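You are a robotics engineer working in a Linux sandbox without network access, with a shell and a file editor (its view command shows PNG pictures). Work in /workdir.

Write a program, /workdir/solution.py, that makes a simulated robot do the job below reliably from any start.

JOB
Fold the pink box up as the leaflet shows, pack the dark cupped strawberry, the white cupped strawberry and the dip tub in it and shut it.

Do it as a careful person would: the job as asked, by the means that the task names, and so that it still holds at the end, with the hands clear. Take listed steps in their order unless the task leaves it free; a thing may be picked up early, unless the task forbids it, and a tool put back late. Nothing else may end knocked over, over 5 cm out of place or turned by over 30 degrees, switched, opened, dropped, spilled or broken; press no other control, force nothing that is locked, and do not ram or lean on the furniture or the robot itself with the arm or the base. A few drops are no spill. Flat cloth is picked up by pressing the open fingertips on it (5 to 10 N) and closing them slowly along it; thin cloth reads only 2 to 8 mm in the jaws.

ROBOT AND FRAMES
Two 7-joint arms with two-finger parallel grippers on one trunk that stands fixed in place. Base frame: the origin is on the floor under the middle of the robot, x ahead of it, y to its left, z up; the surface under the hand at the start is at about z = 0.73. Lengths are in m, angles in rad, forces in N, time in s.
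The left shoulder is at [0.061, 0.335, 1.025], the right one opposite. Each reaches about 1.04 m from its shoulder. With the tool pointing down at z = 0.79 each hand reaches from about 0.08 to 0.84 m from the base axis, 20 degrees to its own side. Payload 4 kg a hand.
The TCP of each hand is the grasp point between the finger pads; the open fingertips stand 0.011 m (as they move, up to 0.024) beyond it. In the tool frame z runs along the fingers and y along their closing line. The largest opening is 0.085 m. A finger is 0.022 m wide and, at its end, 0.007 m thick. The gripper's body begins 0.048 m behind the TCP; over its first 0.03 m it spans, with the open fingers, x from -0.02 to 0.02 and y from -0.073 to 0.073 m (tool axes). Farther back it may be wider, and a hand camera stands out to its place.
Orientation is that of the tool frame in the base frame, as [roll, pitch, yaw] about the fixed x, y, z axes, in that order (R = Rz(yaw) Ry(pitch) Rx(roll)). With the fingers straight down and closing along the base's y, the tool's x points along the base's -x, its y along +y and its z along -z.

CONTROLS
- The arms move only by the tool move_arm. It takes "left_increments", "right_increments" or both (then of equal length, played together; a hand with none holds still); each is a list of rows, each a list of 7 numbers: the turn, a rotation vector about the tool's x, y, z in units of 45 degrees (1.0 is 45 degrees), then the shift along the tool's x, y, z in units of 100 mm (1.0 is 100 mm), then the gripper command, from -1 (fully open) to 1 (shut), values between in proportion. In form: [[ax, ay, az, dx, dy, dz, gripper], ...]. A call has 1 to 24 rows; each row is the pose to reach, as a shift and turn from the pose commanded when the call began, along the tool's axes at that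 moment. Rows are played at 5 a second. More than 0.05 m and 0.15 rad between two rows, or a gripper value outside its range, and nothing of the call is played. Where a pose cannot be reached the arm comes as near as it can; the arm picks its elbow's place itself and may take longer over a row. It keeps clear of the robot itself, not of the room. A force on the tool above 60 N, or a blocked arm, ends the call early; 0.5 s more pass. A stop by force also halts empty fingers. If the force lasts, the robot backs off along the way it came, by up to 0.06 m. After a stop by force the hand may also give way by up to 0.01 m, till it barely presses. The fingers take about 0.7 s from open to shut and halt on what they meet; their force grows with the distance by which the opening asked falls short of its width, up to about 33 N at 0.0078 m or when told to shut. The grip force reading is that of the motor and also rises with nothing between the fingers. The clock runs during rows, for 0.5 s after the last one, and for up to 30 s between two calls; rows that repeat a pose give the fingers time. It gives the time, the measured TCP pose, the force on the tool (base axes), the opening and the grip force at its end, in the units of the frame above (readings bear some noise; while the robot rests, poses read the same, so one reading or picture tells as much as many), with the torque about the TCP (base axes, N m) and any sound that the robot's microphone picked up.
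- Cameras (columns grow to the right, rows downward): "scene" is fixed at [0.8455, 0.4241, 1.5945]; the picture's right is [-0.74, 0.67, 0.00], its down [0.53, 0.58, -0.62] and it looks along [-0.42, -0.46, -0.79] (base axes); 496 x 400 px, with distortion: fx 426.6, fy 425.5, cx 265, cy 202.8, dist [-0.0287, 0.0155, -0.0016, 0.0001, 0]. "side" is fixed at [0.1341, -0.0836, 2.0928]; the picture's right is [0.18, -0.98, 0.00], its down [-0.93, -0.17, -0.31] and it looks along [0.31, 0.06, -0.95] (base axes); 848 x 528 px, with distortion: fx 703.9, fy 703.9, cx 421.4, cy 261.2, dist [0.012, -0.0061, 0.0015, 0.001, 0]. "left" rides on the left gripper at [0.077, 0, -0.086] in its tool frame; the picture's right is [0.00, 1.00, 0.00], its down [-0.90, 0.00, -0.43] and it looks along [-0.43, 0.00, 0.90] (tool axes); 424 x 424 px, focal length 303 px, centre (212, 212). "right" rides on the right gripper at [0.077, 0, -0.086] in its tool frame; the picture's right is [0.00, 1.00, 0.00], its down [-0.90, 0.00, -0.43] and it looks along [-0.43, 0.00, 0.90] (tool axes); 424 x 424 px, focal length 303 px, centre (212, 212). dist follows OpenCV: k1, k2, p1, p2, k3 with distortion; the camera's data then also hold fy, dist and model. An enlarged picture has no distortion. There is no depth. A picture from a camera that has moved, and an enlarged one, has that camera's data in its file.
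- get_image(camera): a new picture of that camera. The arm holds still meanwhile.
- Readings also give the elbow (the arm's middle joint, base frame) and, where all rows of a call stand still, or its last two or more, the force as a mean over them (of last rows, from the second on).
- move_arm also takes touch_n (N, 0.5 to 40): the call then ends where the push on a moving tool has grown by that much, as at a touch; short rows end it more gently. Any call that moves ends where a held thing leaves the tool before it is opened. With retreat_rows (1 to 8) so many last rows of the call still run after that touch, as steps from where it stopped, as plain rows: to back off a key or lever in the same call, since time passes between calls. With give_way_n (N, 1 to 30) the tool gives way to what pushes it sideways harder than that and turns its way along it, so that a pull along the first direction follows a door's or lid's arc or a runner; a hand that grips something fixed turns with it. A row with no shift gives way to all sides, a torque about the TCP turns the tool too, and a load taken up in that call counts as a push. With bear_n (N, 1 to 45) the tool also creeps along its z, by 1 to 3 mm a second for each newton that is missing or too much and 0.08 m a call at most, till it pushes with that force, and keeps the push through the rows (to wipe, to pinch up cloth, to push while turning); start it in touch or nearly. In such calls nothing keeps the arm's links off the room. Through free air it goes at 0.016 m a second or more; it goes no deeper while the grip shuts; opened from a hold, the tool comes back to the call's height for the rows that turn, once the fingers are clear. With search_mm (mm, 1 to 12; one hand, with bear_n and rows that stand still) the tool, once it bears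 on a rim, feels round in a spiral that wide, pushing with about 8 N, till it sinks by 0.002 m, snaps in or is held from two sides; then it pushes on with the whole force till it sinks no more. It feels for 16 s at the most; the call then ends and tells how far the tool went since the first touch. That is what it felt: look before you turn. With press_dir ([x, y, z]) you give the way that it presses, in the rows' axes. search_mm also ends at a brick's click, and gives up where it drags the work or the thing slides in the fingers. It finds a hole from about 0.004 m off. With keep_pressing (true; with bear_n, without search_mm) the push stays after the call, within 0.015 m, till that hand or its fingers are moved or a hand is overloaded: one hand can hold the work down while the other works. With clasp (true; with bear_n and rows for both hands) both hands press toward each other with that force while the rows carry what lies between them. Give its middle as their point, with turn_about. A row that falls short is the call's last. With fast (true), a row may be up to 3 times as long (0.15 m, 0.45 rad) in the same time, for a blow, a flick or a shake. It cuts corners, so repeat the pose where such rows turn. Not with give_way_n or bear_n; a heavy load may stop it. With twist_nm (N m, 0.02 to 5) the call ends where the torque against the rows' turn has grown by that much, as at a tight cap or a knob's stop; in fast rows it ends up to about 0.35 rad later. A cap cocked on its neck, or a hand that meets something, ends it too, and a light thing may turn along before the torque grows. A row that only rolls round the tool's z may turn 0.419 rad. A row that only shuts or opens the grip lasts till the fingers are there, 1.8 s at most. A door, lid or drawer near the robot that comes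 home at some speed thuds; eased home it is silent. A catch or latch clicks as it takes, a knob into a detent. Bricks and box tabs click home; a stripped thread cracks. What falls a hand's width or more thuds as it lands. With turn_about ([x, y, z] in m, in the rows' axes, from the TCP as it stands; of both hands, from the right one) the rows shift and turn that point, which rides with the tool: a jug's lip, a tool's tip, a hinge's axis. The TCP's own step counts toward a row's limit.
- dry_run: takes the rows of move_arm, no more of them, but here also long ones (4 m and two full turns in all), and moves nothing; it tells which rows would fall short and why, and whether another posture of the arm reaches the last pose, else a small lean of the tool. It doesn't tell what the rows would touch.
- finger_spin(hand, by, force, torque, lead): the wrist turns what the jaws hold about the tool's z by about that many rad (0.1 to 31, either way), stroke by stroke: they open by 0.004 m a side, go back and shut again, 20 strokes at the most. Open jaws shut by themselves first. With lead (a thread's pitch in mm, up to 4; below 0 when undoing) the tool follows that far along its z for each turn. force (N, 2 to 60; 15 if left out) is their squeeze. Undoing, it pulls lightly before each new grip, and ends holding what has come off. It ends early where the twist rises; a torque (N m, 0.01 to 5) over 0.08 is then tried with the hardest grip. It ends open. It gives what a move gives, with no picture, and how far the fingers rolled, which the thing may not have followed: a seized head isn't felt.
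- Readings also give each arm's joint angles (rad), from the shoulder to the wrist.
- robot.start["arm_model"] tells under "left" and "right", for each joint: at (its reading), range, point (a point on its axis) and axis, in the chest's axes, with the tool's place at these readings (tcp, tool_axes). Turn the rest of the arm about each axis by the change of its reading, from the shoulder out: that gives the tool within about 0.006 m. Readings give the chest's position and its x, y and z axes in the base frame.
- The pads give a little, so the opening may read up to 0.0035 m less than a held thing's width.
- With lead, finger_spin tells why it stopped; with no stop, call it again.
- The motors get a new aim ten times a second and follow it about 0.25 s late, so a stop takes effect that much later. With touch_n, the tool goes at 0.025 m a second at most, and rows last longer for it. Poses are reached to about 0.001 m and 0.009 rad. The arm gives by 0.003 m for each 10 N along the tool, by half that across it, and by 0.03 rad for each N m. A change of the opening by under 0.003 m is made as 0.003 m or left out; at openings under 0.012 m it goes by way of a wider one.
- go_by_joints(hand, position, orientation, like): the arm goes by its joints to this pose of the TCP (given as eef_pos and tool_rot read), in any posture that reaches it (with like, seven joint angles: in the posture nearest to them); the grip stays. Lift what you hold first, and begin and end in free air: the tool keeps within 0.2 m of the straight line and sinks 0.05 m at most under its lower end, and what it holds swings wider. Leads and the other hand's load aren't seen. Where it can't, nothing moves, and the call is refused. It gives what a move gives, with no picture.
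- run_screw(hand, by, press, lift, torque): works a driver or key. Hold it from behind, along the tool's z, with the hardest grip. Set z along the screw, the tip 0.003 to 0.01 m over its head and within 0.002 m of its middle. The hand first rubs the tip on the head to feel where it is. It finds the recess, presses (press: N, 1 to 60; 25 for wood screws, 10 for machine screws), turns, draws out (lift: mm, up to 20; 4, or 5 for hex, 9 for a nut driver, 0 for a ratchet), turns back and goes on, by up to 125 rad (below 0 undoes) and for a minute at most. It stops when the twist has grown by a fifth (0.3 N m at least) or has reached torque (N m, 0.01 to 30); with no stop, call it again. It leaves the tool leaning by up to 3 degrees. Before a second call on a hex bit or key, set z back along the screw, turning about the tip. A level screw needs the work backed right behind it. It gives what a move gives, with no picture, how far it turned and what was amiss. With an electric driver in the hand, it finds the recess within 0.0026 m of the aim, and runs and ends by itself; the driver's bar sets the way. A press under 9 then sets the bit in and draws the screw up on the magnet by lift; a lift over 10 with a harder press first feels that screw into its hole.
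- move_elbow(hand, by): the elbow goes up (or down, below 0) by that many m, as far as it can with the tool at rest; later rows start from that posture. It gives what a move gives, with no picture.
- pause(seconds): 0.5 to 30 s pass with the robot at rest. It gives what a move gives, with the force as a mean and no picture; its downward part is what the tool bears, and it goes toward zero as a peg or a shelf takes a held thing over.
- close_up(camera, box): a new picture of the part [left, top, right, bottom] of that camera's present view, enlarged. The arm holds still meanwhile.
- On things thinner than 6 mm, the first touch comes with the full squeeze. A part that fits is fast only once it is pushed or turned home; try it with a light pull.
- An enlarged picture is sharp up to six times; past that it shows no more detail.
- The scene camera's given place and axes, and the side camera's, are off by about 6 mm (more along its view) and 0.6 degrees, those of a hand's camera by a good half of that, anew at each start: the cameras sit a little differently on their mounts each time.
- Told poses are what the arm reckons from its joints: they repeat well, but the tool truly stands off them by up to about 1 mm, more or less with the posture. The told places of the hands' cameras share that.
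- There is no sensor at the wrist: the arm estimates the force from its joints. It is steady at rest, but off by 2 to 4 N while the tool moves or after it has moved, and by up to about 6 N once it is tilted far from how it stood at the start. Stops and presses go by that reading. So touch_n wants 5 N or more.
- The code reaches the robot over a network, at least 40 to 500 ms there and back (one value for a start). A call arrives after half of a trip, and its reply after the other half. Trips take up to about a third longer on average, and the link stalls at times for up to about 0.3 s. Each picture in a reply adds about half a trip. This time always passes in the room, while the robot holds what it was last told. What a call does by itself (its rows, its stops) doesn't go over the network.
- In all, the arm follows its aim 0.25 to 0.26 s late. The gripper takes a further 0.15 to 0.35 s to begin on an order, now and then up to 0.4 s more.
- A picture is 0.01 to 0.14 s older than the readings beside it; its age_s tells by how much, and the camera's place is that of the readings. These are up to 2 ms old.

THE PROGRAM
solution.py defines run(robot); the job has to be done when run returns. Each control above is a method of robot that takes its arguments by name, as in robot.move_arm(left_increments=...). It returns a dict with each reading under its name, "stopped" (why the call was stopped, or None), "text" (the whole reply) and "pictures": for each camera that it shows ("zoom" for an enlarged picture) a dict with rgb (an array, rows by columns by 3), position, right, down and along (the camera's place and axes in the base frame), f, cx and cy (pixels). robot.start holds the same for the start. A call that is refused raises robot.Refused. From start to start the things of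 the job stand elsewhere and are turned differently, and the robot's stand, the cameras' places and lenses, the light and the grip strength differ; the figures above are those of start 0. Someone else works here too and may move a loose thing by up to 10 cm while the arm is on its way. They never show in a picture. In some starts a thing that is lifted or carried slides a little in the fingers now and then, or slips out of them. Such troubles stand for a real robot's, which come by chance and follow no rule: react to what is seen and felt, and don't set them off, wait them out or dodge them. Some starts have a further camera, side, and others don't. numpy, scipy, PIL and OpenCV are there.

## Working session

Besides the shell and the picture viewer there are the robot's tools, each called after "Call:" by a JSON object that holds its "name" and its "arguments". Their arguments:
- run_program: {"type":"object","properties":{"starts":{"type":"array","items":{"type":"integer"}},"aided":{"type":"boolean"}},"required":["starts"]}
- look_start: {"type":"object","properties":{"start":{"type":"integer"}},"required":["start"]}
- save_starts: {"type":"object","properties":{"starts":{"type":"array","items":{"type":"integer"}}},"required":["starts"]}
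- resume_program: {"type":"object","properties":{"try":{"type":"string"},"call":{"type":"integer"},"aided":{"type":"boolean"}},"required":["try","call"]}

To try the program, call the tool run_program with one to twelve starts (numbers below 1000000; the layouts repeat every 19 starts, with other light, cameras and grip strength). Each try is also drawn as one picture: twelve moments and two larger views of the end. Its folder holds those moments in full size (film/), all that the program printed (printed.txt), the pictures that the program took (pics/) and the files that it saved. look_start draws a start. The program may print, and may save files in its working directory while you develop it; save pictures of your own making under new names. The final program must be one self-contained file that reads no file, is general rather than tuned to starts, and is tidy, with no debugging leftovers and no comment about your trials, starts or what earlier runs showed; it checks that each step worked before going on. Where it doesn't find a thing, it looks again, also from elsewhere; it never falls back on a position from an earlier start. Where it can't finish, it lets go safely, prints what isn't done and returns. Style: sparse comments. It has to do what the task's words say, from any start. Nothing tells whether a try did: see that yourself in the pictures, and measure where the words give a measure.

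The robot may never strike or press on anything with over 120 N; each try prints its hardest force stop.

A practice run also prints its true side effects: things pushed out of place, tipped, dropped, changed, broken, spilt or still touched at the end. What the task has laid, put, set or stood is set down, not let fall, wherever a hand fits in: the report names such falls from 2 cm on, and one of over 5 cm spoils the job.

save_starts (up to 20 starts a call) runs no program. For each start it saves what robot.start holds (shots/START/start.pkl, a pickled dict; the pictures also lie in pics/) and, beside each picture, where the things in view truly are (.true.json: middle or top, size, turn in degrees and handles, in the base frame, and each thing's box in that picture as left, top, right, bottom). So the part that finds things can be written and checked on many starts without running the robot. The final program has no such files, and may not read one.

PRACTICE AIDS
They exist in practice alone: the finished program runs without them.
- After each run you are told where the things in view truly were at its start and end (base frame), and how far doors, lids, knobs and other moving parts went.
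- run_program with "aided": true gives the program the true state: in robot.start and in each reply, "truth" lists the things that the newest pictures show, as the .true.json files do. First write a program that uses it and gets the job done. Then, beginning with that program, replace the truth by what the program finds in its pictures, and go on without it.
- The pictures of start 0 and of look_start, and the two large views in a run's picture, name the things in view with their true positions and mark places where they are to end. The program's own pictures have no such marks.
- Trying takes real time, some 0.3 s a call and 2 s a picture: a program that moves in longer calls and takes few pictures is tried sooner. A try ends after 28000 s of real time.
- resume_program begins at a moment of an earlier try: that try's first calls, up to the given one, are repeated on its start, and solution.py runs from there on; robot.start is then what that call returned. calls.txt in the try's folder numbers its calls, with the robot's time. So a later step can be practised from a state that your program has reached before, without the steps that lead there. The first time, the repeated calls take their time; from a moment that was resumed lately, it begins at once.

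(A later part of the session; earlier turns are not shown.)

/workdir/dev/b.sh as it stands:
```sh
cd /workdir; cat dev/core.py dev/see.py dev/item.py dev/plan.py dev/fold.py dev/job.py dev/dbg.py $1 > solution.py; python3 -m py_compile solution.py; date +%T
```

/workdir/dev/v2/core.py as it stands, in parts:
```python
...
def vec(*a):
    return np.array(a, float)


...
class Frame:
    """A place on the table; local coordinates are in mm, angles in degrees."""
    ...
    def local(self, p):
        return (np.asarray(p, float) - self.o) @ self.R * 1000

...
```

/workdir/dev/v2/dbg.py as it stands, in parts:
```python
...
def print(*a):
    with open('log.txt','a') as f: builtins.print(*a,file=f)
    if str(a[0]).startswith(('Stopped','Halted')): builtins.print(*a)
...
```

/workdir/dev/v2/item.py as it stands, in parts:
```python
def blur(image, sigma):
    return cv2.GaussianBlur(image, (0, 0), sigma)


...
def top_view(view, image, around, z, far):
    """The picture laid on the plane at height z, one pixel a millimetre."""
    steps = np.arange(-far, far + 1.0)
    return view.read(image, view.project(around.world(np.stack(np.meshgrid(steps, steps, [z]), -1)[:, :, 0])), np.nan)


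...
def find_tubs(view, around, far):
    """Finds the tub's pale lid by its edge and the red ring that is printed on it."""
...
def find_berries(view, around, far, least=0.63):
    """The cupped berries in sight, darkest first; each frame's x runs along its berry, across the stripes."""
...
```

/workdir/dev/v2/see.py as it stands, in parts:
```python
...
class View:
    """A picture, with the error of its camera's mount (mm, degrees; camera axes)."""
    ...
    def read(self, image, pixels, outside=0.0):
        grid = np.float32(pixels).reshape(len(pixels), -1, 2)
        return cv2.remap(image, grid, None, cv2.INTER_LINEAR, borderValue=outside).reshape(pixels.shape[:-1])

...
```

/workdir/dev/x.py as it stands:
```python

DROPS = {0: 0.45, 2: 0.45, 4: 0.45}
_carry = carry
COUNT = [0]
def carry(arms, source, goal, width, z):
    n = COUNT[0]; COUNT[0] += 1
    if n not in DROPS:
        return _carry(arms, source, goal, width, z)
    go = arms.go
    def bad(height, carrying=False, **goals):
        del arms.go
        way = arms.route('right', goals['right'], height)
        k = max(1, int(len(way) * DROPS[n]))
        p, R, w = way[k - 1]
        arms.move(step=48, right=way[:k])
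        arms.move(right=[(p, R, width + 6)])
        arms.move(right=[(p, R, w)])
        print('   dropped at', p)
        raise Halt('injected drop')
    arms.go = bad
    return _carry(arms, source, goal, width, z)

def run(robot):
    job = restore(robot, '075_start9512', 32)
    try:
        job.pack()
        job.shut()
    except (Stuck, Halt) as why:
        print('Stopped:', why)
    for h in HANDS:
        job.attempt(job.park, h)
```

Call:
{"name": "resume_program", "arguments": {"try": "075_start9512", "call": 210, "aided": true}}

```text
start 9512: the program ran to its end; ended at 821 s after 137 calls; force stops 0; side effects: none; picture: runs/076_start9512/film.png
truly, at the start (base frame, m): pink box middle [0.54, 0.007, 0.731], turned 12.0 degrees; dark cupped strawberry middle [0.673, -0.204, 0.752], turned 103.0 degrees; pink box inside top [0.54, 0.009, 0.733], turned 12.0 degrees; white cupped strawberry middle [0.688, -0.272, 0.752], turned 103.0 degrees; dip tub middle [0.704, -0.34, 0.749], turned 13.0 degrees; pink box left back ear middle [0.407, 0.083, 0.731], turned to 0.0 degrees (shut 90.0, open 0.0); order tray middle [0.689, -0.272, 0.735], turned 13.0 degrees; pink box back wall middle [0.52, 0.106, 0.731], turned to -0.0 degrees (shut 90.0, open 0.0); pink box left side middle [0.427, -0.016, 0.731], turned to -0.0 degrees (shut 90.0, open 0.0); pink box left lid wing middle [0.397, 0.182, 0.731], turned to 0.0 degrees (shut 90.0, open 0.0); pink box inner wall middle [0.572, -0.146, 0.731], turned to -0.0 degrees (shut 90.0, open 0.0); pink box lid middle [0.501, 0.2, 0.731], turned to 0.0 degrees (shut 90.0, open 0.0); pink box wall top middle [0.566, -0.119, 0.731], turned to -0.0 degrees (shut 90.0, open 0.0);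 pink box left front ear middle [0.447, -0.117, 0.731], turned to -0.0 degrees (shut 90.0, open 0.0); pink box right back ear middle [0.634, 0.129, 0.731], turned to 0.0 degrees (shut 90.0, open 0.0); pink box front wall middle [0.561, -0.092, 0.731], turned to -0.0 degrees (shut 90.0, open 0.0)
truly, at the end (base frame, m): pink box middle [0.537, 0.079, 0.731], turned 6.0 degrees; dark cupped strawberry middle [0.587, 0.092, 0.751], turned 95.0 degrees; pink box inside top [0.537, 0.08, 0.733], turned 6.0 degrees; white cupped strawberry middle [0.485, 0.088, 0.751], turned 93.0 degrees; dip tub middle [0.536, 0.07, 0.748], turned 79.0 degrees; pink box left back ear middle [0.467, 0.145, 0.755], turned to 90.9 degrees (shut 90.0, open 0.0); order tray middle [0.689, -0.272, 0.735], turned 13.0 degrees; pink box back wall middle [0.529, 0.155, 0.756], turned to 90.5 degrees (shut 90.0, open 0.0); pink box left front ear middle [0.483, 0.0, 0.755], turned to 89.6 degrees (shut 90.0, open 0.0); pink box wall top middle [0.544, 0.005, 0.781], turned to 87.9 degrees (shut 90.0, open 0.0); pink box right back ear middle [0.593, 0.157, 0.755], turned to 91.1 degrees (shut 90.0, open 0.0); pink box front wall middle [0.545, 0.002, 0.756], turned to 89.4 degrees (shut 90.0, open 0.0); pink box inner wall middle [0.544, 0.009, 0.757], turned to 91.2 degrees (shut 90.0, open 0.0); pink box lid flap middle [0.544, 0.012, 0.757], turned to 89.6 degrees (shut 90.0, open 0.0); pink box lid middle [0.537, 0.083, 0.779], turned to 90.7 degrees (shut 90.0, open 0.0); pink box left lid wing middle [0.45, 0.072, 0.76], turned to 88.1 degrees (shut 90.0, open 0.0)
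truly, parts that move: pink box left back ear turns from 90 (shut) to 0 (open) degrees: 0 at the start, -76.3 to 158.9 on the way, 90.9 at the end; pink box back wall turns from 90 (shut) to 0 (open) degrees: -0 at the start, -0 to 90.6 on the way, 90.5 at the end; pink box left side turns from 90 (shut) to 0 (open) degrees: -0 at the start, -0 to 160.3 on the way, 91.1 at the end; pink box left lid wing turns from 90 (shut) to 0 (open) degrees: 0 at the start, 0 to 109.5 on the way, 88.1 at the end; pink box inner wall turns from 90 (shut) to 0 (open) degrees: -0 at the start, -0.9 to 109 on the way, 91.2 at the end; pink box lid turns from 90 (shut) to 0 (open) degrees: 0 at the start, -0.4 to 90.7 on the way, 90.7 at the end; pink box wall top turns from 90 (shut) to 0 (open) degrees: -0 at the start, -1.1 to 98.2 on the way, 87.9 at the end; pink box left front ear turns from 90 (shut) to 0 (open) degrees: -0 at the start, -76.4 to 157.9 on the way, 89.6 at the end
Halted: injected drop
Halted: injected drop
Halted: injected drop
```

```bash
cd /workdir && sed -E 's/  +/ /g' runs/076_start9512/log.txt | cut -c1-160 | head -60; cat > dev/tr.py <<'EOF'
import sys,pickle,glob
for f in sorted(glob.glob(f'/workdir/runs/{sys.argv[1]}*/v*.pkl')):
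    d=pickle.load(open(f,'rb'))
    T=[t for t in d['truth'] or [] if 'straw' in t['name'] or 'dip' in t['name']]
    print(f[-8:-4],' | '.join(f"{t['name'][:5]} {[round(x*1000) for x in t['centre']]} {[round(x*1000) for x in t.get('size',[])]} {t.get('yaw')}" for t in T))
EOF
python3 dev/tr.py 076
```

```text
545 v1 look 0.79 err [ 0.8 -0.1 0.2] flap=77/81
550 v2 survey [[675.0, -205.0], [690.0, -272.0]]
553 v3 again [[674.0, -204.0], [689.0, -272.0]]
558 v4 item dark cupped strawberry err [-1. 0.3] 3 step 0.0
 dropped at [ 0.6 -0.1 0.8]
Halted: injected drop
578 v5 look 0.78 err [ 1. -0.4 0.2] flap=77/81
578 v5 packed []
583 v6 survey [[690.0, -272.0], [645.0, -71.0]]
587 v7 again [[689.0, -272.0]]
591 v8 survey [[643.0, -75.0]]
595 v9 again [[643.0, -75.0]]
600 v10 survey []
604 v11 survey [[642.0, -76.0], [690.0, -272.0]]
607 v12 again [[643.0, -75.0]]
612 v13 item dark cupped strawberry err [-1.8 0.3] 0 step 1.0
 >> 625.3 stopped in row 1 (right hand): the force on the tool changed by as much as was asked; the commanded pose now l
 set [ 0.7 0.4 12.5] 41.6 [ 0.3 -1.8 1.3]
633 v14 look 0.80 MOVED [-1. 6. 1.] err [ 0.9 -0.5 0. ] flap=77/81
633 v14 packed [array([51., 6.])]
637 v15 survey [[690.0, -272.0]]
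640 v16 again [[689.0, -273.0]]
646 v17 item white cupped strawberry err [0.1 0.4] 3 step 1.4
 dropped at [ 0.6 -0.1 0.8]
Halted: injected drop
666 v18 look 0.74 err [ 0.8 -0.4 -0.1] flap=77/81
666 v18 packed [array([51., 6.])]
670 v19 survey [[622.0, -118.0]]
673 v20 again [[620.0, -122.0]]
679 v21 item white cupped strawberry err [-1.1 0.1] 2 step 1.4
 >> 692.7 stopped in row 1 (right hand): the force on the tool changed by as much as was asked; the commanded pose now l
 set [ 0.4 0.6 13.3] 41.6 [ 0.9 -1.8 1.3]
700 v22 look 0.78 err [ 0.9 -0.4 0. ] flap=77/81
700 v22 packed [array([51., 6.]), array([-50., 14.])]
705 v23 survey [[706.0, -341.0]]
707 v24 again [[706.0, -340.0]]
710 v25 item dip tub err [-1.1 -0.6] 22 step 1.0
 dropped at [ 0.6 -0.2 0.8]
Halted: injected drop
729 v26 look 0.77 err [ 0.8 -0.5 -0. ] flap=77/81
729 v26 packed [array([51., 6.]), array([-50., 14.])]
734 v27 survey [[660.0, -178.0]]
736 v28 again [[658.0, -180.0]]
739 v29 item dip tub err [-2.6 2.6] 10 step 3.2
 set [ 0.7 0.7 12.6] 48.099999999999994 [ 0.7 -1. 3.1]
760 v30 look 0.72 err [ 0.9 -0.4 0.1] flap=77/81
760 v30 packed [array([50., 6.]), array([-51., 14.]), array([-2., -9.])]
 tuck [ 4.6 -1. -0.5] [ 78.8 187.4 132.4] [-4.1 -2.8 1. ] [-79.9 188.3 137.5]
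 tuck [ 2.5 -1.7 3.7] [ 85.1 46.4 137.2] [-2.1 -1.7 1.5] [-84.7 46.1 137.8]
 tuck [ 2.9 -2.7 4.7] [ 85.6 -2.2 105.2] [-0.5 -0.4 3.3] [-85.2 -1.1 104.2]
 >> 780.6 stopped in row 6 (left hand): the held thing left the tool; the commanded pose is now the measured one
 tuck [-1.5 -1.6 3.1] [94.3 -9.4 87.9] [ 1.3 -0.8 1.2] [-95.7 -10.9 87.2]
 tuck [-0.2 -2.4 0.7] [132.1 2.6 98.8] [ 0.6 -1.6 -0.4] [-133.1 2.3 102.1]
790 v31 look 0.84 MOVED [-0. -5.9 -0.1] err [ 0.4 -0.3 -0.1] back=92/nan lid=58/60 flap=77/81 lw=63/90 rw=50/90
 shut [-0.1 -2.7 1.7] [ 0.2 -18.2 54. ]
813 v32 look 0.99 err [-0.2 -1. -0.1] back=89/nan lid=90/91 flap=77/90 lw=90/88 rw=90/88
v001 dark  [673, -204, 752] [42, 52, 37] 103.0 | white [688, -272, 752] [42, 52, 37] 103.0 | dip t [704, -340, 749] [48, 48, 31] 13.0
v002 dark  [673, -204, 752] [42, 52, 37] 103.0 | white [688, -272, 752] [42, 52, 37] 103.0 | dip t [704, -340, 749] [48, 48, 31] 13.0
v003 dark  [673, -204, 752] [42, 52, 37] 103.0 | white [688, -272, 752] [42, 52, 37] 103.0 | dip t [704, -340, 749] [48, 48, 31] 13.0
v004 dark  [673, -204, 752] [42, 52, 37] 103.0 | white [688, -272, 752] [42, 52, 37] 103.0 | dip t [704, -340, 749] [48, 48, 31] 13.0
v005 dark  [641, -74, 748] [42, 52, 37] 97.0 | white [688, -272, 752] [42, 52, 37] 103.0 | dip t [704, -340, 749] [48, 48, 31] 13.0
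v006 dark  [641, -74, 748] [42, 52, 37] 97.0 | white [688, -272, 752] [42, 52, 37] 103.0 | dip t [704, -340, 749] [48, 48, 31] 13.0
v007 dark  [641, -74, 748] [42, 52, 37] 97.0 | white [688, -272, 752] [42, 52, 37] 103.0 | dip t [704, -340, 749] [48, 48, 31] 13.0
v008 dark  [641, -74, 748] [42, 52, 37] 97.0 | white [688, -272, 752] [42, 52, 37] 103.0 | dip t [704, -340, 749] [48, 48, 31] 13.0
v009 dark  [641, -74, 748] [42, 52, 37] 97.0 | white [688, -272, 752] [42, 52, 37] 103.0 | dip t [704, -340, 749] [48, 48, 31] 13.0
v010 dark  [641, -74, 748] [42, 52, 37] 97.0 | white [688, -272, 752] [42, 52, 37] 103.0 | dip t [704, -340, 749] [48, 48, 31] 13.0
v011 dark  [641, -74, 748] [42, 52, 37] 97.0 | white [688, -272, 752] [42, 52, 37] 103.0 | dip t [704, -340, 749] [48, 48, 31] 13.0
v012 dark  [641, -74, 748] [42, 52, 37] 97.0 | white [688, -272, 752] [42, 52, 37] 103.0 | dip t [704, -340, 749] [48, 48, 31] 13.0
v013 dark  [641, -74, 748] [42, 52, 37] 97.0 | white [688, -272, 752] [42, 52, 37] 103.0 | dip t [704, -340, 749] [48, 48, 31] 13.0
v014 dark  [586, 96, 751] [42, 52, 37] 95.0 | white [688, -272, 752] [42, 52, 37] 103.0 | dip t [704, -340, 749] [48, 48, 31] 13.0
v015 dark  [586, 96, 751] [42, 52, 37] 95.0 | white [688, -272, 752] [42, 52, 37] 103.0 | dip t [704, -340, 749] [48, 48, 31] 13.0
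v016 dark  [586, 96, 751] [42, 52, 37] 95.0 | white [688, -272, 752] [42, 52, 37] 103.0 | dip t [704, -340, 749] [48, 48, 31] 13.0
v017 dark  [586, 96, 751] [42, 52, 37] 95.0 | white [688, -272, 752] [42, 52, 37] 103.0 | dip t [704, -340, 749] [48, 48, 31] 13.0
v018 dark  [586, 96, 751] [42, 52, 37] 95.0 | white [620, -121, 748] [42, 52, 37] 113.0 | dip t [704, -340, 749] [48, 48, 31] 13.0
v019 dark  [586, 96, 751] [42, 52, 37] 95.0 | white [620, -121, 748] [42, 52, 37] 113.0 | dip t [704, -340, 749] [48, 48, 31] 13.0
v020 dark  [586, 96, 751] [42, 52, 37] 95.0 | white [620, -121, 748] [42, 52, 37] 113.0 | dip t [704, -340, 749] [48, 48, 31] 13.0
v021 dark  [586, 96, 751] [42, 52, 37] 95.0 | white [620, -121, 748] [42, 52, 37] 113.0 | dip t [704, -340, 749] [48, 48, 31] 13.0
v022 dark  [586, 96, 751] [42, 52, 37] 95.0 | white [484, 93, 751] [42, 52, 37] 93.0 | dip t [704, -340, 749] [48, 48, 31] 13.0
v023 dark  [586, 96, 751] [42, 52, 37] 95.0 | white [484, 93, 751] [42, 52, 37] 93.0 | dip t [704, -340, 749] [48, 48, 31] 13.0
v024 dark  [586, 96, 751] [42, 52, 37] 95.0 | white [484, 93, 751] [42, 52, 37] 93.0 | dip t [704, -340, 749] [48, 48, 31] 13.0
v025 dark  [586, 96, 751] [42, 52, 37] 95.0 | white [484, 93, 751] [42, 52, 37] 93.0 | dip t [704, -340, 749] [48, 48, 31] 13.0
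v026 dark  [586, 96, 751] [42, 52, 37] 95.0 | white [484, 93, 751] [42, 52, 37] 93.0 | dip t [655, -178, 755] [48, 48, 31] 40.0
v027 dark  [586, 96, 751] [42, 52, 37] 95.0 | white [484, 93, 751] [42, 52, 37] 93.0 | dip t [655, -178, 755] [48, 48, 31] 40.0
v028 dark  [586, 96, 751] [42, 52, 37] 95.0 | white [484, 93, 751] [42, 52, 37] 93.0 | dip t [655, -178, 755] [48, 48, 31] 40.0
v029 dark  [586, 96, 751] [42, 52, 37] 95.0 | white [484, 93, 751] [42, 52, 37] 93.0 | dip t [655, -178, 755] [48, 48, 31] 40.0
v030 dark  [586, 96, 751] [42, 52, 37] 95.0 | white [484, 93, 751] [42, 52, 37] 93.0 | dip t [535, 74, 748] [48, 48, 31] 79.0
v031 dark  [587, 91, 751] [42, 52, 37] 95.0 | white [485, 88, 751] [42, 52, 37] 93.0 | dip t [536, 69, 748] [48, 48, 31] 79.0
v032 dark  [587, 92, 751] [42, 52, 37] 95.0 | white [485, 88, 751] [42, 52, 37] 93.0 | dip t [536, 70, 748] [48, 48, 31] 79.0
```

```bash
cd /workdir && sed -i 's/^DROPS = .*/DROPS = {0: 0.6, 2: 0.62, 4: 0.68}/' dev/x.py && sh dev/b.sh "dev/xlib.py dev/x.py"
```

```text
07:16:45
```

Call:
{"name": "resume_program", "arguments": {"try": "075_start9512", "call": 210, "aided": true}}

```text
start 9512: the program ran to its end; ended at 744 s after 102 calls; force stops 0; side effects: order white was dropped, not set down; white cupped strawberry was let fall 6 cm into its place; picture: runs/077_start9512/film.png
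truly, at the start (base frame, m): pink box middle [0.54, 0.007, 0.731], turned 12.0 degrees; dark cupped strawberry middle [0.673, -0.204, 0.752], turned 103.0 degrees; pink box inside top [0.54, 0.009, 0.733], turned 12.0 degrees; white cupped strawberry middle [0.688, -0.272, 0.752], turned 103.0 degrees; dip tub middle [0.704, -0.34, 0.749], turned 13.0 degrees; pink box left back ear middle [0.407, 0.083, 0.731], turned to 0.0 degrees (shut 90.0, open 0.0); order tray middle [0.689, -0.272, 0.735], turned 13.0 degrees; pink box back wall middle [0.52, 0.106, 0.731], turned to -0.0 degrees (shut 90.0, open 0.0); pink box left side middle [0.427, -0.016, 0.731], turned to -0.0 degrees (shut 90.0, open 0.0); pink box left lid wing middle [0.397, 0.182, 0.731], turned to 0.0 degrees (shut 90.0, open 0.0); pink box inner wall middle [0.572, -0.146, 0.731], turned to -0.0 degrees (shut 90.0, open 0.0); pink box lid middle [0.501, 0.2, 0.731], turned to 0.0 degrees (shut 90.0, open 0.0); pink box wall top middle [0.566, -0.119, 0.731], turned to -0.0 degrees (shut 90.0, open 0.0); pink box left front ear middle [0.447, -0.117, 0.731], turned to -0.0 degrees (shut 90.0, open 0.0); pink box right back ear middle [0.634, 0.129, 0.731], turned to 0.0 degrees (shut 90.0, open 0.0); pink box front wall middle [0.561, -0.092, 0.731], turned to -0.0 degrees (shut 90.0, open 0.0)
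truly, at the end (base frame, m): pink box middle [0.541, 0.074, 0.731], turned 3.0 degrees; dark cupped strawberry middle [0.603, 0.062, 0.748], turned -91.0 degrees; pink box inside top [0.541, 0.076, 0.733], turned 3.0 degrees; white cupped strawberry middle [0.634, -0.031, 0.748], turned 92.0 degrees; dip tub middle [0.704, -0.34, 0.749], turned 13.0 degrees; pink box lid flap middle [0.531, 0.267, 0.887], turned to 80.7 degrees (shut 90.0, open 0.0); pink box left lid wing middle [0.434, 0.221, 0.828], turned to 47.3 degrees (shut 90.0, open 0.0); pink box lid middle [0.533, 0.235, 0.817], turned to 13.0 degrees (shut 90.0, open 0.0); pink box right lid wing middle [0.633, 0.231, 0.828], turned to 47.4 degrees (shut 90.0, open 0.0); order tray middle [0.689, -0.272, 0.735], turned 13.0 degrees; pink box wall top middle [0.545, 0.001, 0.781], turned to 88.1 degrees (shut 90.0, open 0.0); pink box left back ear middle [0.474, 0.144, 0.755], turned to 90.8 degrees (shut 90.0, open 0.0); pink box back wall middle [0.536, 0.17, 0.747], turned to 37.6 degrees (shut 90.0, open 0.0); pink box front wall middle [0.545, -0.003, 0.756], turned to 89.4 degrees (shut 90.0, open 0.0); pink box inner wall middle [0.545, 0.005, 0.757], turned to 91.0 degrees (shut 90.0, open 0.0); pink box right back ear middle [0.601, 0.15, 0.755], turned to 91.0 degrees (shut 90.0, open 0.0)
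truly, parts that move: pink box left back ear turns from 90 (shut) to 0 (open) degrees: 0 at the start, 0 to 91 on the way, 90.8 at the end; pink box back wall turns from 90 (shut) to 0 (open) degrees: -0 at the start, -0 to 44.8 on the way, 37.6 at the end; pink box left side turns from 90 (shut) to 0 (open) degrees: -0 at the start, -0 to 91.4 on the way, 91.4 at the end; pink box left lid wing turns from 90 (shut) to 0 (open) degrees: 0 at the start, 0 to 47.4 on the way, 47.3 at the end; pink box inner wall turns from 90 (shut) to 0 (open) degrees: -0 at the start, -0 to 91 on the way, 91 at the end; pink box lid turns from 90 (shut) to 0 (open) degrees: 0 at the start, 0 to 15.5 on the way, 13 at the end; pink box wall top turns from 90 (shut) to 0 (open) degrees: -0 at the start, -0 to 88.2 on the way, 88.1 at the end; pink box left front ear turns from 90 (shut) to 0 (open) degrees: -0 at the start, -0 to -0 on the way, -0 at the end
Halted: injected drop
Halted: injected drop
Halted: something is in the way
Stopped: the dark strawberry is not in the box
```

```bash
cd /workdir && sed -E 's/  +/ /g' runs/077_start9512/log.txt | cut -c1-160 | head -60; python3 dev/tr.py 077 | uniq -f1; ls runs/077_start9512/pics | head -40; cat dev/mont.py
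```

```text
545 v1 look 0.77 err [ 0.9 -0.2 0.2] flap=77/81
550 v2 survey [[674.0, -205.0], [690.0, -272.0]]
553 v3 again [[674.0, -204.0], [690.0, -272.0]]
558 v4 item dark cupped strawberry err [-1. 0.3] 2 step 0.0
 dropped at [0.6 0. 0.8]
Halted: injected drop
579 v5 look 0.68 err [ 0.9 -0.3 0.2] flap=77/81
579 v5 packed []
583 v6 survey [[690.0, -272.0]]
586 v7 again [[689.0, -272.0]]
590 v8 survey []
596 v9 survey []
600 v10 survey [[690.0, -272.0]]
603 v11 again [[690.0, -272.0]]
608 v12 item white cupped strawberry err [-0. 0.5] 3 step 2.0
 >> 620.7 stopped in row 2 (right hand): the force on the tool changed by as much as was asked; the commanded pose now l
 trim right [2. 3.5 0.2]
 set [3.2 3.2 9.7] 41.2 [ 0.2 -1.6 2.8]
 trim right [ 1.1 3.9 -0.7]
636 v13 look 0.74 MOVED [ 4.5 -11.2 -2.1] err [ 1.2 -0.2 -0.1] flap=77/81
636 v13 packed []
 trim right [0. 4. 0.]
640 v14 survey [[692.0, -269.0]]
 trim right [ 0.5 3.9 -0.1]
643 v15 again [[691.0, -269.0]]
 trim right [ 0.7 3.6 -0.1]
648 v16 survey []
 trim right [ 0.4 4. -1. ]
653 v17 survey []
 trim right [0.8 3.7 0.2]
657 v18 survey [[691.0, -269.0]]
 trim right [-0. 3.7 0.7]
661 v19 again [[692.0, -269.0]]
 trim right [ 1.3 3.7 -0.1]
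666 v20 item white cupped strawberry err [0. 0.2] 1 step 2.0
 dropped at [ 0.6 -0. 0.8]
Halted: injected drop
 trim right [ 0.9 3.5 -0.1]
687 v21 look 0.73 err [ 1. -0.1 0.1] flap=77/81
687 v21 packed []
 trim right [ 0.4 3.3 -0.8]
691 v22 survey [[633.0, -39.0]]
 trim right [ 0.4 3.9 -0.7]
694 v23 again [[636.0, -36.0]]
 trim right [ 0.5 3.7 -0.2]
698 v24 survey []
 trim right [ 0.6 3.7 -0.8]
704 v25 survey [[628.0, -42.0]]
 trim right [ 0.6 3.8 -1.1]
707 v26 again [[634.0, 55.0], [631.0, -40.0]]
 trim right [0.7 3.1 0.3]
710 v27 survey [[636.0, -37.0]]
 trim right [0.7 3.7 0.3]
713 v28 again [[638.0, -31.0]]
 trim right [ 0.5 3.4 -0.3]
717 v29 survey [[636.0, -31.0]]
 trim right [ 0.5 3.5 -0.8]
720 v30 again [[636.0, -31.0]]
 trim right [ 1.5 3.4 -0.2]
724 v31 item white cupped strawberry err [-0.9 0.2] 2 step 3.2
v001 dark  [673, -204, 752] [42, 52, 37] 103.0 | white [688, -272, 752] [42, 52, 37] 103.0 | dip t [704, -340, 749] [48, 48, 31] 13.0
v005 dark  [612, 9, 801] [42, 52, 37] 94.0 | white [688, -272, 752] [42, 52, 37] 103.0 | dip t [704, -340, 749] [48, 48, 31] 13.0
v013 dark  [605, 50, 749] [42, 52, 37] -97.0 | white [690, -269, 752] [42, 52, 37] 103.0 | dip t [704, -340, 749] [48, 48, 31] 13.0
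v021 dark  [605, 50, 749] [42, 52, 37] -97.0 | white [634, -28, 748] [42, 52, 37] 92.0 | dip t [704, -340, 749] [48, 48, 31] 13.0
v032 dark  [603, 62, 748] [42, 52, 37] -91.0 | white [634, -31, 748] [42, 52, 37] 92.0 | dip t [704, -340, 749] [48, 48, 31] 13.0
257_right.json
257_right.png
259_right.json
259_right.png
261_right.json
261_right.png
263_right.json
263_right.png
276_right.json
276_right.png
278_right.json
278_right.png
280_right.json
280_right.png
282_right.json
282_right.png
284_right.json
284_right.png
287_right.json
287_right.png
289_right.json
289_right.png
291_right.json
291_right.png
304_right.json
304_right.png
306_right.json
306_right.png
308_right.json
308_right.png
310_right.json
310_right.png
312_right.json
312_right.png
314_right.json
314_right.png
316_right.json
316_right.png
318_right.json
318_right.png
import sys, numpy as np, cv2, glob
from PIL import Image
# usage: mont.py run cols width names...
run=sorted(glob.glob('/workdir/runs/'+(sys.argv[1] if sys.argv[1]!='-' else '')+'*'))[-1]; cols=int(sys.argv[2]); W=int(sys.argv[3])
fs=[]
for n in sys.argv[4:]: fs+=sorted(glob.glob(f'{run}/{n}.png'))
ims=[]
for f in fs:
    im=np.array(Image.open(f).convert('RGB')); im=cv2.resize(im,(W,int(im.shape[0]*W/im.shape[1])),interpolation=cv2.INTER_AREA).copy()
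    cv2.putText(im,f.split('/')[-1][:-4],(4,16),0,0.55,(255,255,0),2); ims.append(im)
H=max(i.shape[0] for i in ims); ims=[np.pad(i,((0,H-i.shape[0]),(0,0),(0,0))) for i in ims]
while len(ims)%cols: ims.append(ims[0]*0)
Image.fromarray(np.vstack([np.hstack(ims[r:r+cols]) for r in range(0,len(ims),cols)])).save('/workdir/view/m.png'); print(run,len(fs))
```

```bash
cd /workdir && python3 - <<'EOF'
import pickle,numpy as np
from PIL import Image
ims=[pickle.load(open(f'runs/077_start9512/v{i:03d}.pkl','rb'))['pic']['rgb'] for i in (5,13,21,29,31,32)]
Image.fromarray(np.vstack([np.hstack(ims[:3]),np.hstack(ims[3:])]).astype(np.uint8)).save('view/m.png')
EOF
```

```text
(no output)
```

View /workdir/view/m.png

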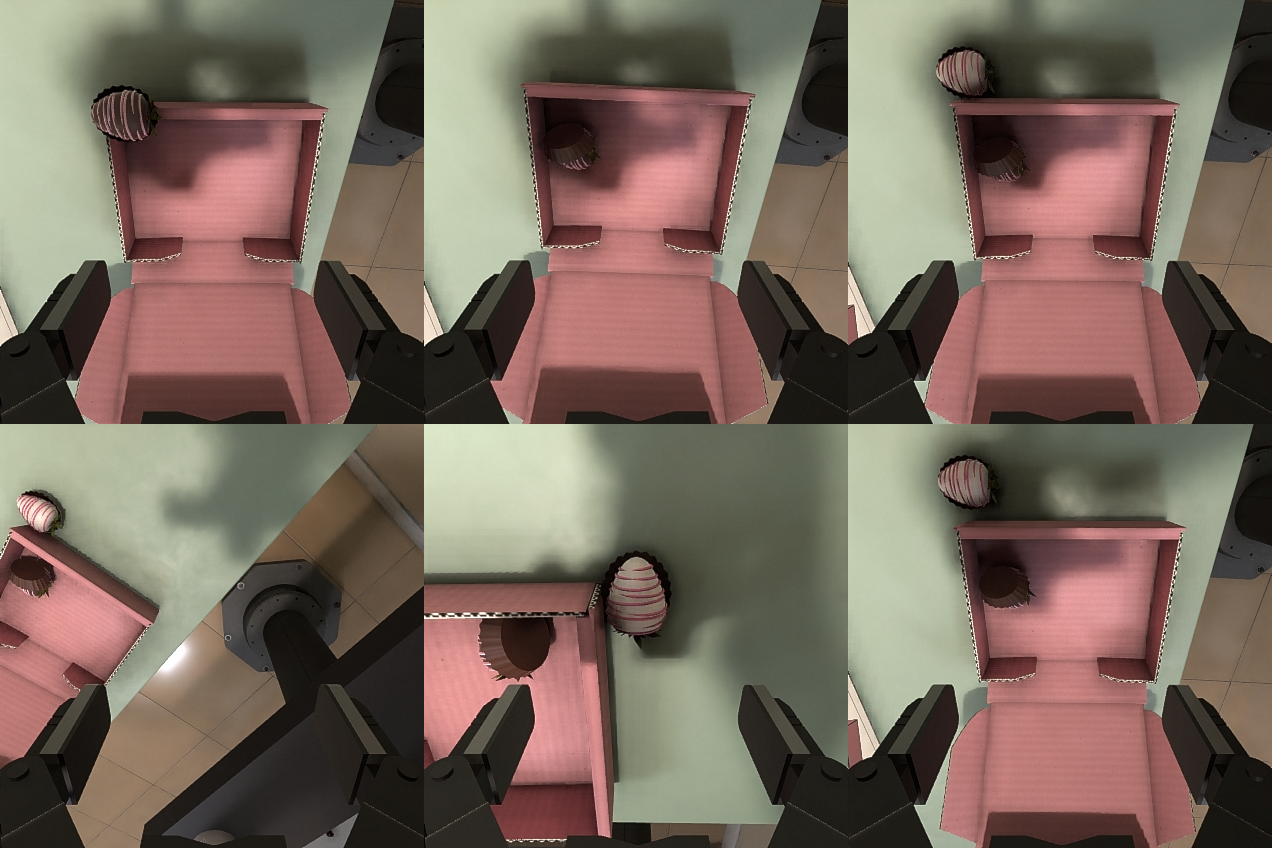

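```bash
cd /workdir && grep -h "   set " runs/06[1-4]*/log.txt runs/07[45]*/log.txt | sed -E 's/[][]/ /g' | awk '{printf "%.0f/%.0f\n",$4,$5}' | sort | uniq -c; grep -h "packed" runs/064*/log.txt runs/07[45]*/log.txt | grep -E "array.*array.*array" | sed -E 's/.*packed//; s/array//g; s/  +/ /g'
```

```text
     14 10/40
     13 10/41
      3 10/42
      1 11/41
      2 12/47
      1 12/48
      4 13/47
     15 13/48
      4 14/47
     12 14/48
      2 8/41
     18 9/40
     20 9/41
      5 9/42
 [([49., 14.]), ([-51., 14.]), ([ 0., -12.])]
 [([51., 12.]), ([-45., 14.]), ([ 4., -16.])]
 [([51., 13.]), ([-48., 14.]), ([ 1., -13.])]
 [([48., 12.]), ([-52.3, 13. ]), ([ -3., -15.])]
 [([50., 13.]), ([-49., 15.]), ([ 0., -11.])]
 [([48.5, 12. ]), ([-51.2, 12.9]), ([ -0., -17.])]
 [([47., 11.]), ([-52.1, 13.1]), ([ -5., -15.])]
 [([50., 12.]), ([-49. , 12.1]), ([ 0., -15.])]
 [([49.1, 11. ]), ([-51., 13.]), ([ -0., -14.])]
 [([50., 13.]), ([-49. , 11.1]), ([ -1., -12.])]
 [([50., 13.]), ([-49.1, 15.1]), ([ 1., -10.])]
 [([49., 12.]), ([-49. , 11.9]), ([ -1., -15.])]
 [([50., 11.]), ([-51., 14.]), ([ 1., -12.])]
 [([51.1, 14. ]), ([-49.2, 14. ]), ([ 0., -12.])]
 [([51., 15.]), ([-47. , 13.1]), ([ 1., -11.])]
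 [([49.1, 14.9]), ([-49., 13.]), ([ 1., -11.])]
 [([49. , 12.1]), ([-51., 14.]), ([ -0., -12.])]
 [([52., 13.]), ([-48. , 14.1]), ([ 1., -14.])]
 [([52., 13.]), ([-50., 13.]), ([ -0., -12.])]
 [([49., 12.]), ([-49., 13.]), ([ 1., -15.])]
 [([50., 13.]), ([-49.1, 14. ]), ([ 0., -12.])]
 [([48., 13.]), ([-50., 13.]), ([ -0., -15.])]
 [([48.1, 12. ]), ([-51.1, 13. ]), ([ -3., -13.])]
 [([50. , 13.1]), ([-49., 14.]), ([ 1., -11.])]
 [([50.1, 13.8]), ([-49. , 14.1]), ([ 1., -12.])]
 [([50., 13.]), ([-48., 12.]), ([ 1., -13.])]
 [([46.4, 11.7]), ([-50., 10.]), ([ -0., -17.])]
 [([51., 14.]), ([-48. , 12.1]), ([ 2., -14.])]
```

```bash
cd /workdir && cat dev/off.py; cat > dev/lump_data.py <<'EOF'
import glob,re,pickle,sys
src=''.join(open(f'/workdir/dev/{n}.py').read() for n in ('core','see','item'))
exec(src)
def data():
    for d in sorted(glob.glob('/workdir/runs/06[14]*')+glob.glob('/workdir/runs/07[4-9]*')):
        L=open(d+'/log.txt').read()
        vs=[(int(v),t.count('array')) for v,t in re.findall(r'v(\d+) packed (.*)',L)]
        first=re.findall(r'v(\d+) survey',L)
        if first: vs=[(int(first[0])-1,0)]+vs
        for v,n in vs:
            try:
                D=pickle.load(open(f'{d}/v{v:03d}.pkl','rb')); N=pickle.load(open(f'{d}/v{v+1:03d}.pkl','rb'))
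            except FileNotFoundError: continue
            yield d[-14:],v,n,View(D['pic'],D['mount']),Frame(*N['box'])
if __name__=='__main__':
    from PIL import Image
    rows=[];cur=[]
    for d,v,n,view,box in data():
        if n not in (0,3): continue
        rgb=np.asarray(view.picture['rgb'],np.float32)
        top=np.nan_to_num(np.dstack([top_view(view,rgb[...,k].copy(),box,18,90) for k in range(3)]))[15:-15]
        card=np.nan_to_num(top_view(view,view.card,box,18,90))[15:-15]
        cur+=[top,np.dstack([(card+1)*127]*3)]
    cur=cur[:8*12*2]
    while len(cur)%8: cur.append(cur[0]*0)
    im=np.vstack([np.hstack(cur[i:i+8]) for i in range(0,len(cur),8)])
    Image.fromarray(im.astype(np.uint8)[:1510]).save('/workdir/view/m.png'); print(im.shape)
EOF
python3 dev/lump_data.py
```

```text
# offline helpers
import pickle,glob,time,json
exec(open('/workdir/dev/core.py').read()); exec(open('/workdir/dev/see.py').read()); exec(open('/workdir/dev/item.py').read())
_d=open('/workdir/dev/dbg.py').read(); exec(_d[_d.index('PIV='):_d.index('def snap')])
from PIL import Image
np.set_printoptions(precision=2,suppress=True,linewidth=170)
NAMES={'front wall':'front','wall top':'rim','inner wall':'inner','back wall':'back','lid flap':'flap','left lid wing':'left wing','right lid wing':'right wing'}
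def true_angles(truth): return {NAMES.get(t['name'][9:],t['name'][9:]):t['now'] for t in truth if 'now' in t}
def err(b,t): return np.r_[t.local(b.o)[:2],(b.yaw-t.yaw+180)%360-180]
def draw(v,box,angles,span=3):
    im=np.array(v.picture['rgb']); im=cv2.resize(im,None,fx=2,fy=2)
    for o in faces(angles,box.local(v.eye)): cv2.polylines(im,[np.int32((v.project(box.world(o))*2+.5)*16)],True,(0,255,255),1,cv2.LINE_AA,4)
    for p in v.edges(box,angles,span)[1]: cv2.circle(im,tuple(np.int32(p*2+1)),2,(0,0,255),-1)
    return im
def mont(ims,cols,w=None):
    h0,w0=ims[0].shape[:2]; w=w or w0; h=h0*w//w0
    m=np.zeros((h*((len(ims)+cols-1)//cols),w*cols,3),np.uint8)
    for i,im in enumerate(ims): m[h*(i//cols):h*(i//cols+1),w*(i%cols):w*(i%cols+1)]=cv2.resize(im,(w,h),interpolation=cv2.INTER_AREA)
    Image.fromarray(m).save('/workdir/view/m.png')
(2869, 1448, 3)
```

View /workdir/view/m.png

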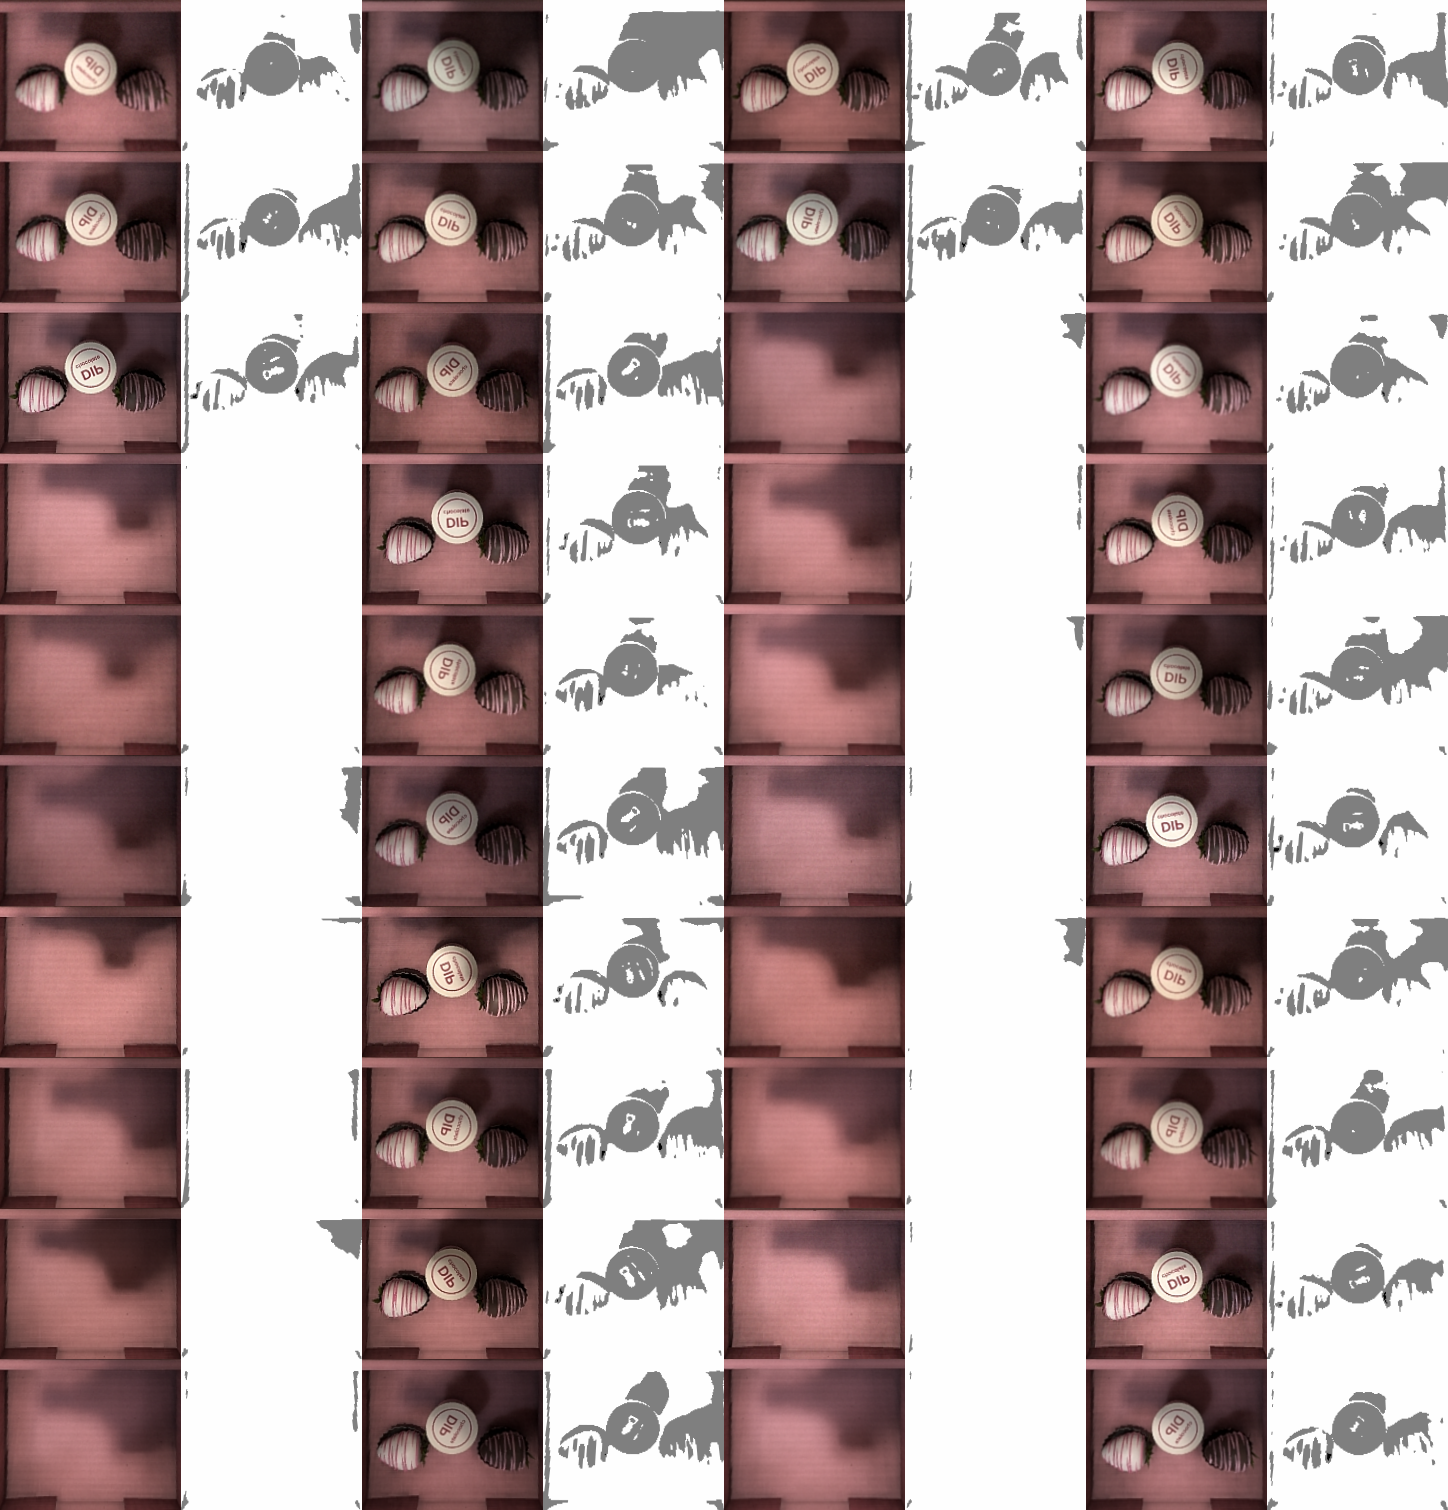

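```bash
cd /workdir && cat > dev/lump2.py <<'EOF'
exec(open('/workdir/dev/lump_data.py').read().split("if __name__")[0])
def rough(view, box, known):
    top = top_view(view, view.green, box, 18, 90)
    detail = np.minimum(abs(blur(top, 1) - blur(top, 2.5)), 0.04)
    floor = np.zeros_like(detail)
    floor[90-58:90+53, 90-78:90+79] = 1
    for t in known:
        cv2.circle(floor, tuple(np.int32(box.local(t.o)[:2] + 90)), 34, 0, -1)
    return cv2.blur(np.nan_to_num(detail) * floor, (37, 37))
res=[]
for d,v,n,view,box in data():
    ins=lambda t:(abs(box.local(t.o)[:2]) < vec(95, 80) - 20).all()
    known=[t for t in find_berries(view,box,76,0.55)+find_tubs(view,box,76) if ins(t)]
    rest=rough(view,box,known).max()
    each=[rough(view,box,known[:i]+known[i+1:]).max() for i in range(len(known))]
    res.append((d,v,n,len(known),rest,each))
    if d.startswith('077') or n!=len(known): print(d,v,n,len(known),round(rest,4),np.round(each,4))
R=[r for r in res if not r[0].startswith('077')]
for n in range(4):
    r=np.sort([x[4] for x in R if x[3]==n]); print(n,len(r),'rest',r[[0,len(r)//2,-3,-2,-1]].round(4))
e=np.sort(sum((x[5] for x in R),[])); print('each',e[[0,1,2,5,len(e)//2,-1]].round(4))
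EOF
python3 dev/lump2.py
```

```text
0 34 rest [0.0096 0.013  0.017  0.0267 0.0272]
1 40 rest [0.0086 0.0111 0.0144 0.0144 0.0157]
2 40 rest [0.0087 0.011  0.0144 0.0149 0.0172]
3 39 rest [0.0096 0.0125 0.0161 0.0166 0.0185]
each [0.0331 0.0332 0.0337 0.0341 0.0364 0.038 ]
```

```bash
cd /workdir && cat > dev/lump2.py <<'EOF'
exec(open('/workdir/dev/lump_data.py').read().split("if __name__")[0])
import os
if not os.path.exists('/tmp/lumps.pkl'):
    out=[]
    for d,v,n,view,box in data():
        ins=lambda t:(abs(box.local(t.o)[:2]) < vec(95, 80) - 20).all()
        known=[box.local(t.o)[:2] for t in find_berries(view,box,76,0.55)+find_tubs(view,box,76) if ins(t)]
        out.append((d,v,top_view(view, view.green, box, 18, 90),known))
    pickle.dump(out,open('/tmp/lumps.pkl','wb'))
out=pickle.load(open('/tmp/lumps.pkl','rb'))
for s1,s2,thr in ((1,2.5,.04),(1,2.5,.06),(1.5,3,.03),(1.5,3,.04),(1.5,3,.06),(2,4,.05),(2,4,.08)):
    def rough(top,known):
        floor = np.zeros_like(top)
        floor[90-58:90+53, 90-78:90+79] = 1
        for t in known: cv2.circle(floor, tuple(np.int32(t + 90)), 34, 0, -1)
        return cv2.blur((abs(blur(top, s1) - blur(top, s2))>thr) * floor, (37, 37)).max()
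    rest=np.sort([rough(t,k) for d,v,t,k in out if '077' not in d]); each=np.sort([rough(t,k[:i]+k[i+1:]) for d,v,t,k in out for i in range(len(k))])
    print(s1,s2,thr,'rest',rest[[len(rest)//2,-3,-2,-1]].round(2),'each',each[[0,1,len(each)//2]].round(2),'tipped',[round(float(rough(t,k)),2) for d,v,t,k in out if '077' in d])
EOF
python3 dev/lump2.py
```

```text
1 2.5 0.04 rest [0.03 0.11 0.11 0.12] each [0.67 0.67 0.82] tipped [0.03, 0.2, 0.45, 0.43]
1 2.5 0.06 rest [0.01 0.06 0.06 0.06] each [0.49 0.5  0.73] tipped [0.0, 0.17, 0.31, 0.28]
1.5 3 0.03 rest [0.1  0.2  0.2  0.23] each [0.7  0.71 0.81] tipped [0.08, 0.21, 0.51, 0.48]
1.5 3 0.04 rest [0.06 0.15 0.16 0.16] each [0.6  0.62 0.74] tipped [0.04, 0.19, 0.39, 0.34]
1.5 3 0.06 rest [0.02 0.11 0.11 0.11] each [0.42 0.42 0.61] tipped [0.0, 0.15, 0.25, 0.2]
2 4 0.05 rest [0.1  0.22 0.23 0.23] each [0.52 0.53 0.67] tipped [0.07, 0.17, 0.37, 0.29]
2 4 0.08 rest [0.02 0.16 0.16 0.16] each [0.36 0.36 0.5 ] tipped [0.0, 0.09, 0.16, 0.12]
```

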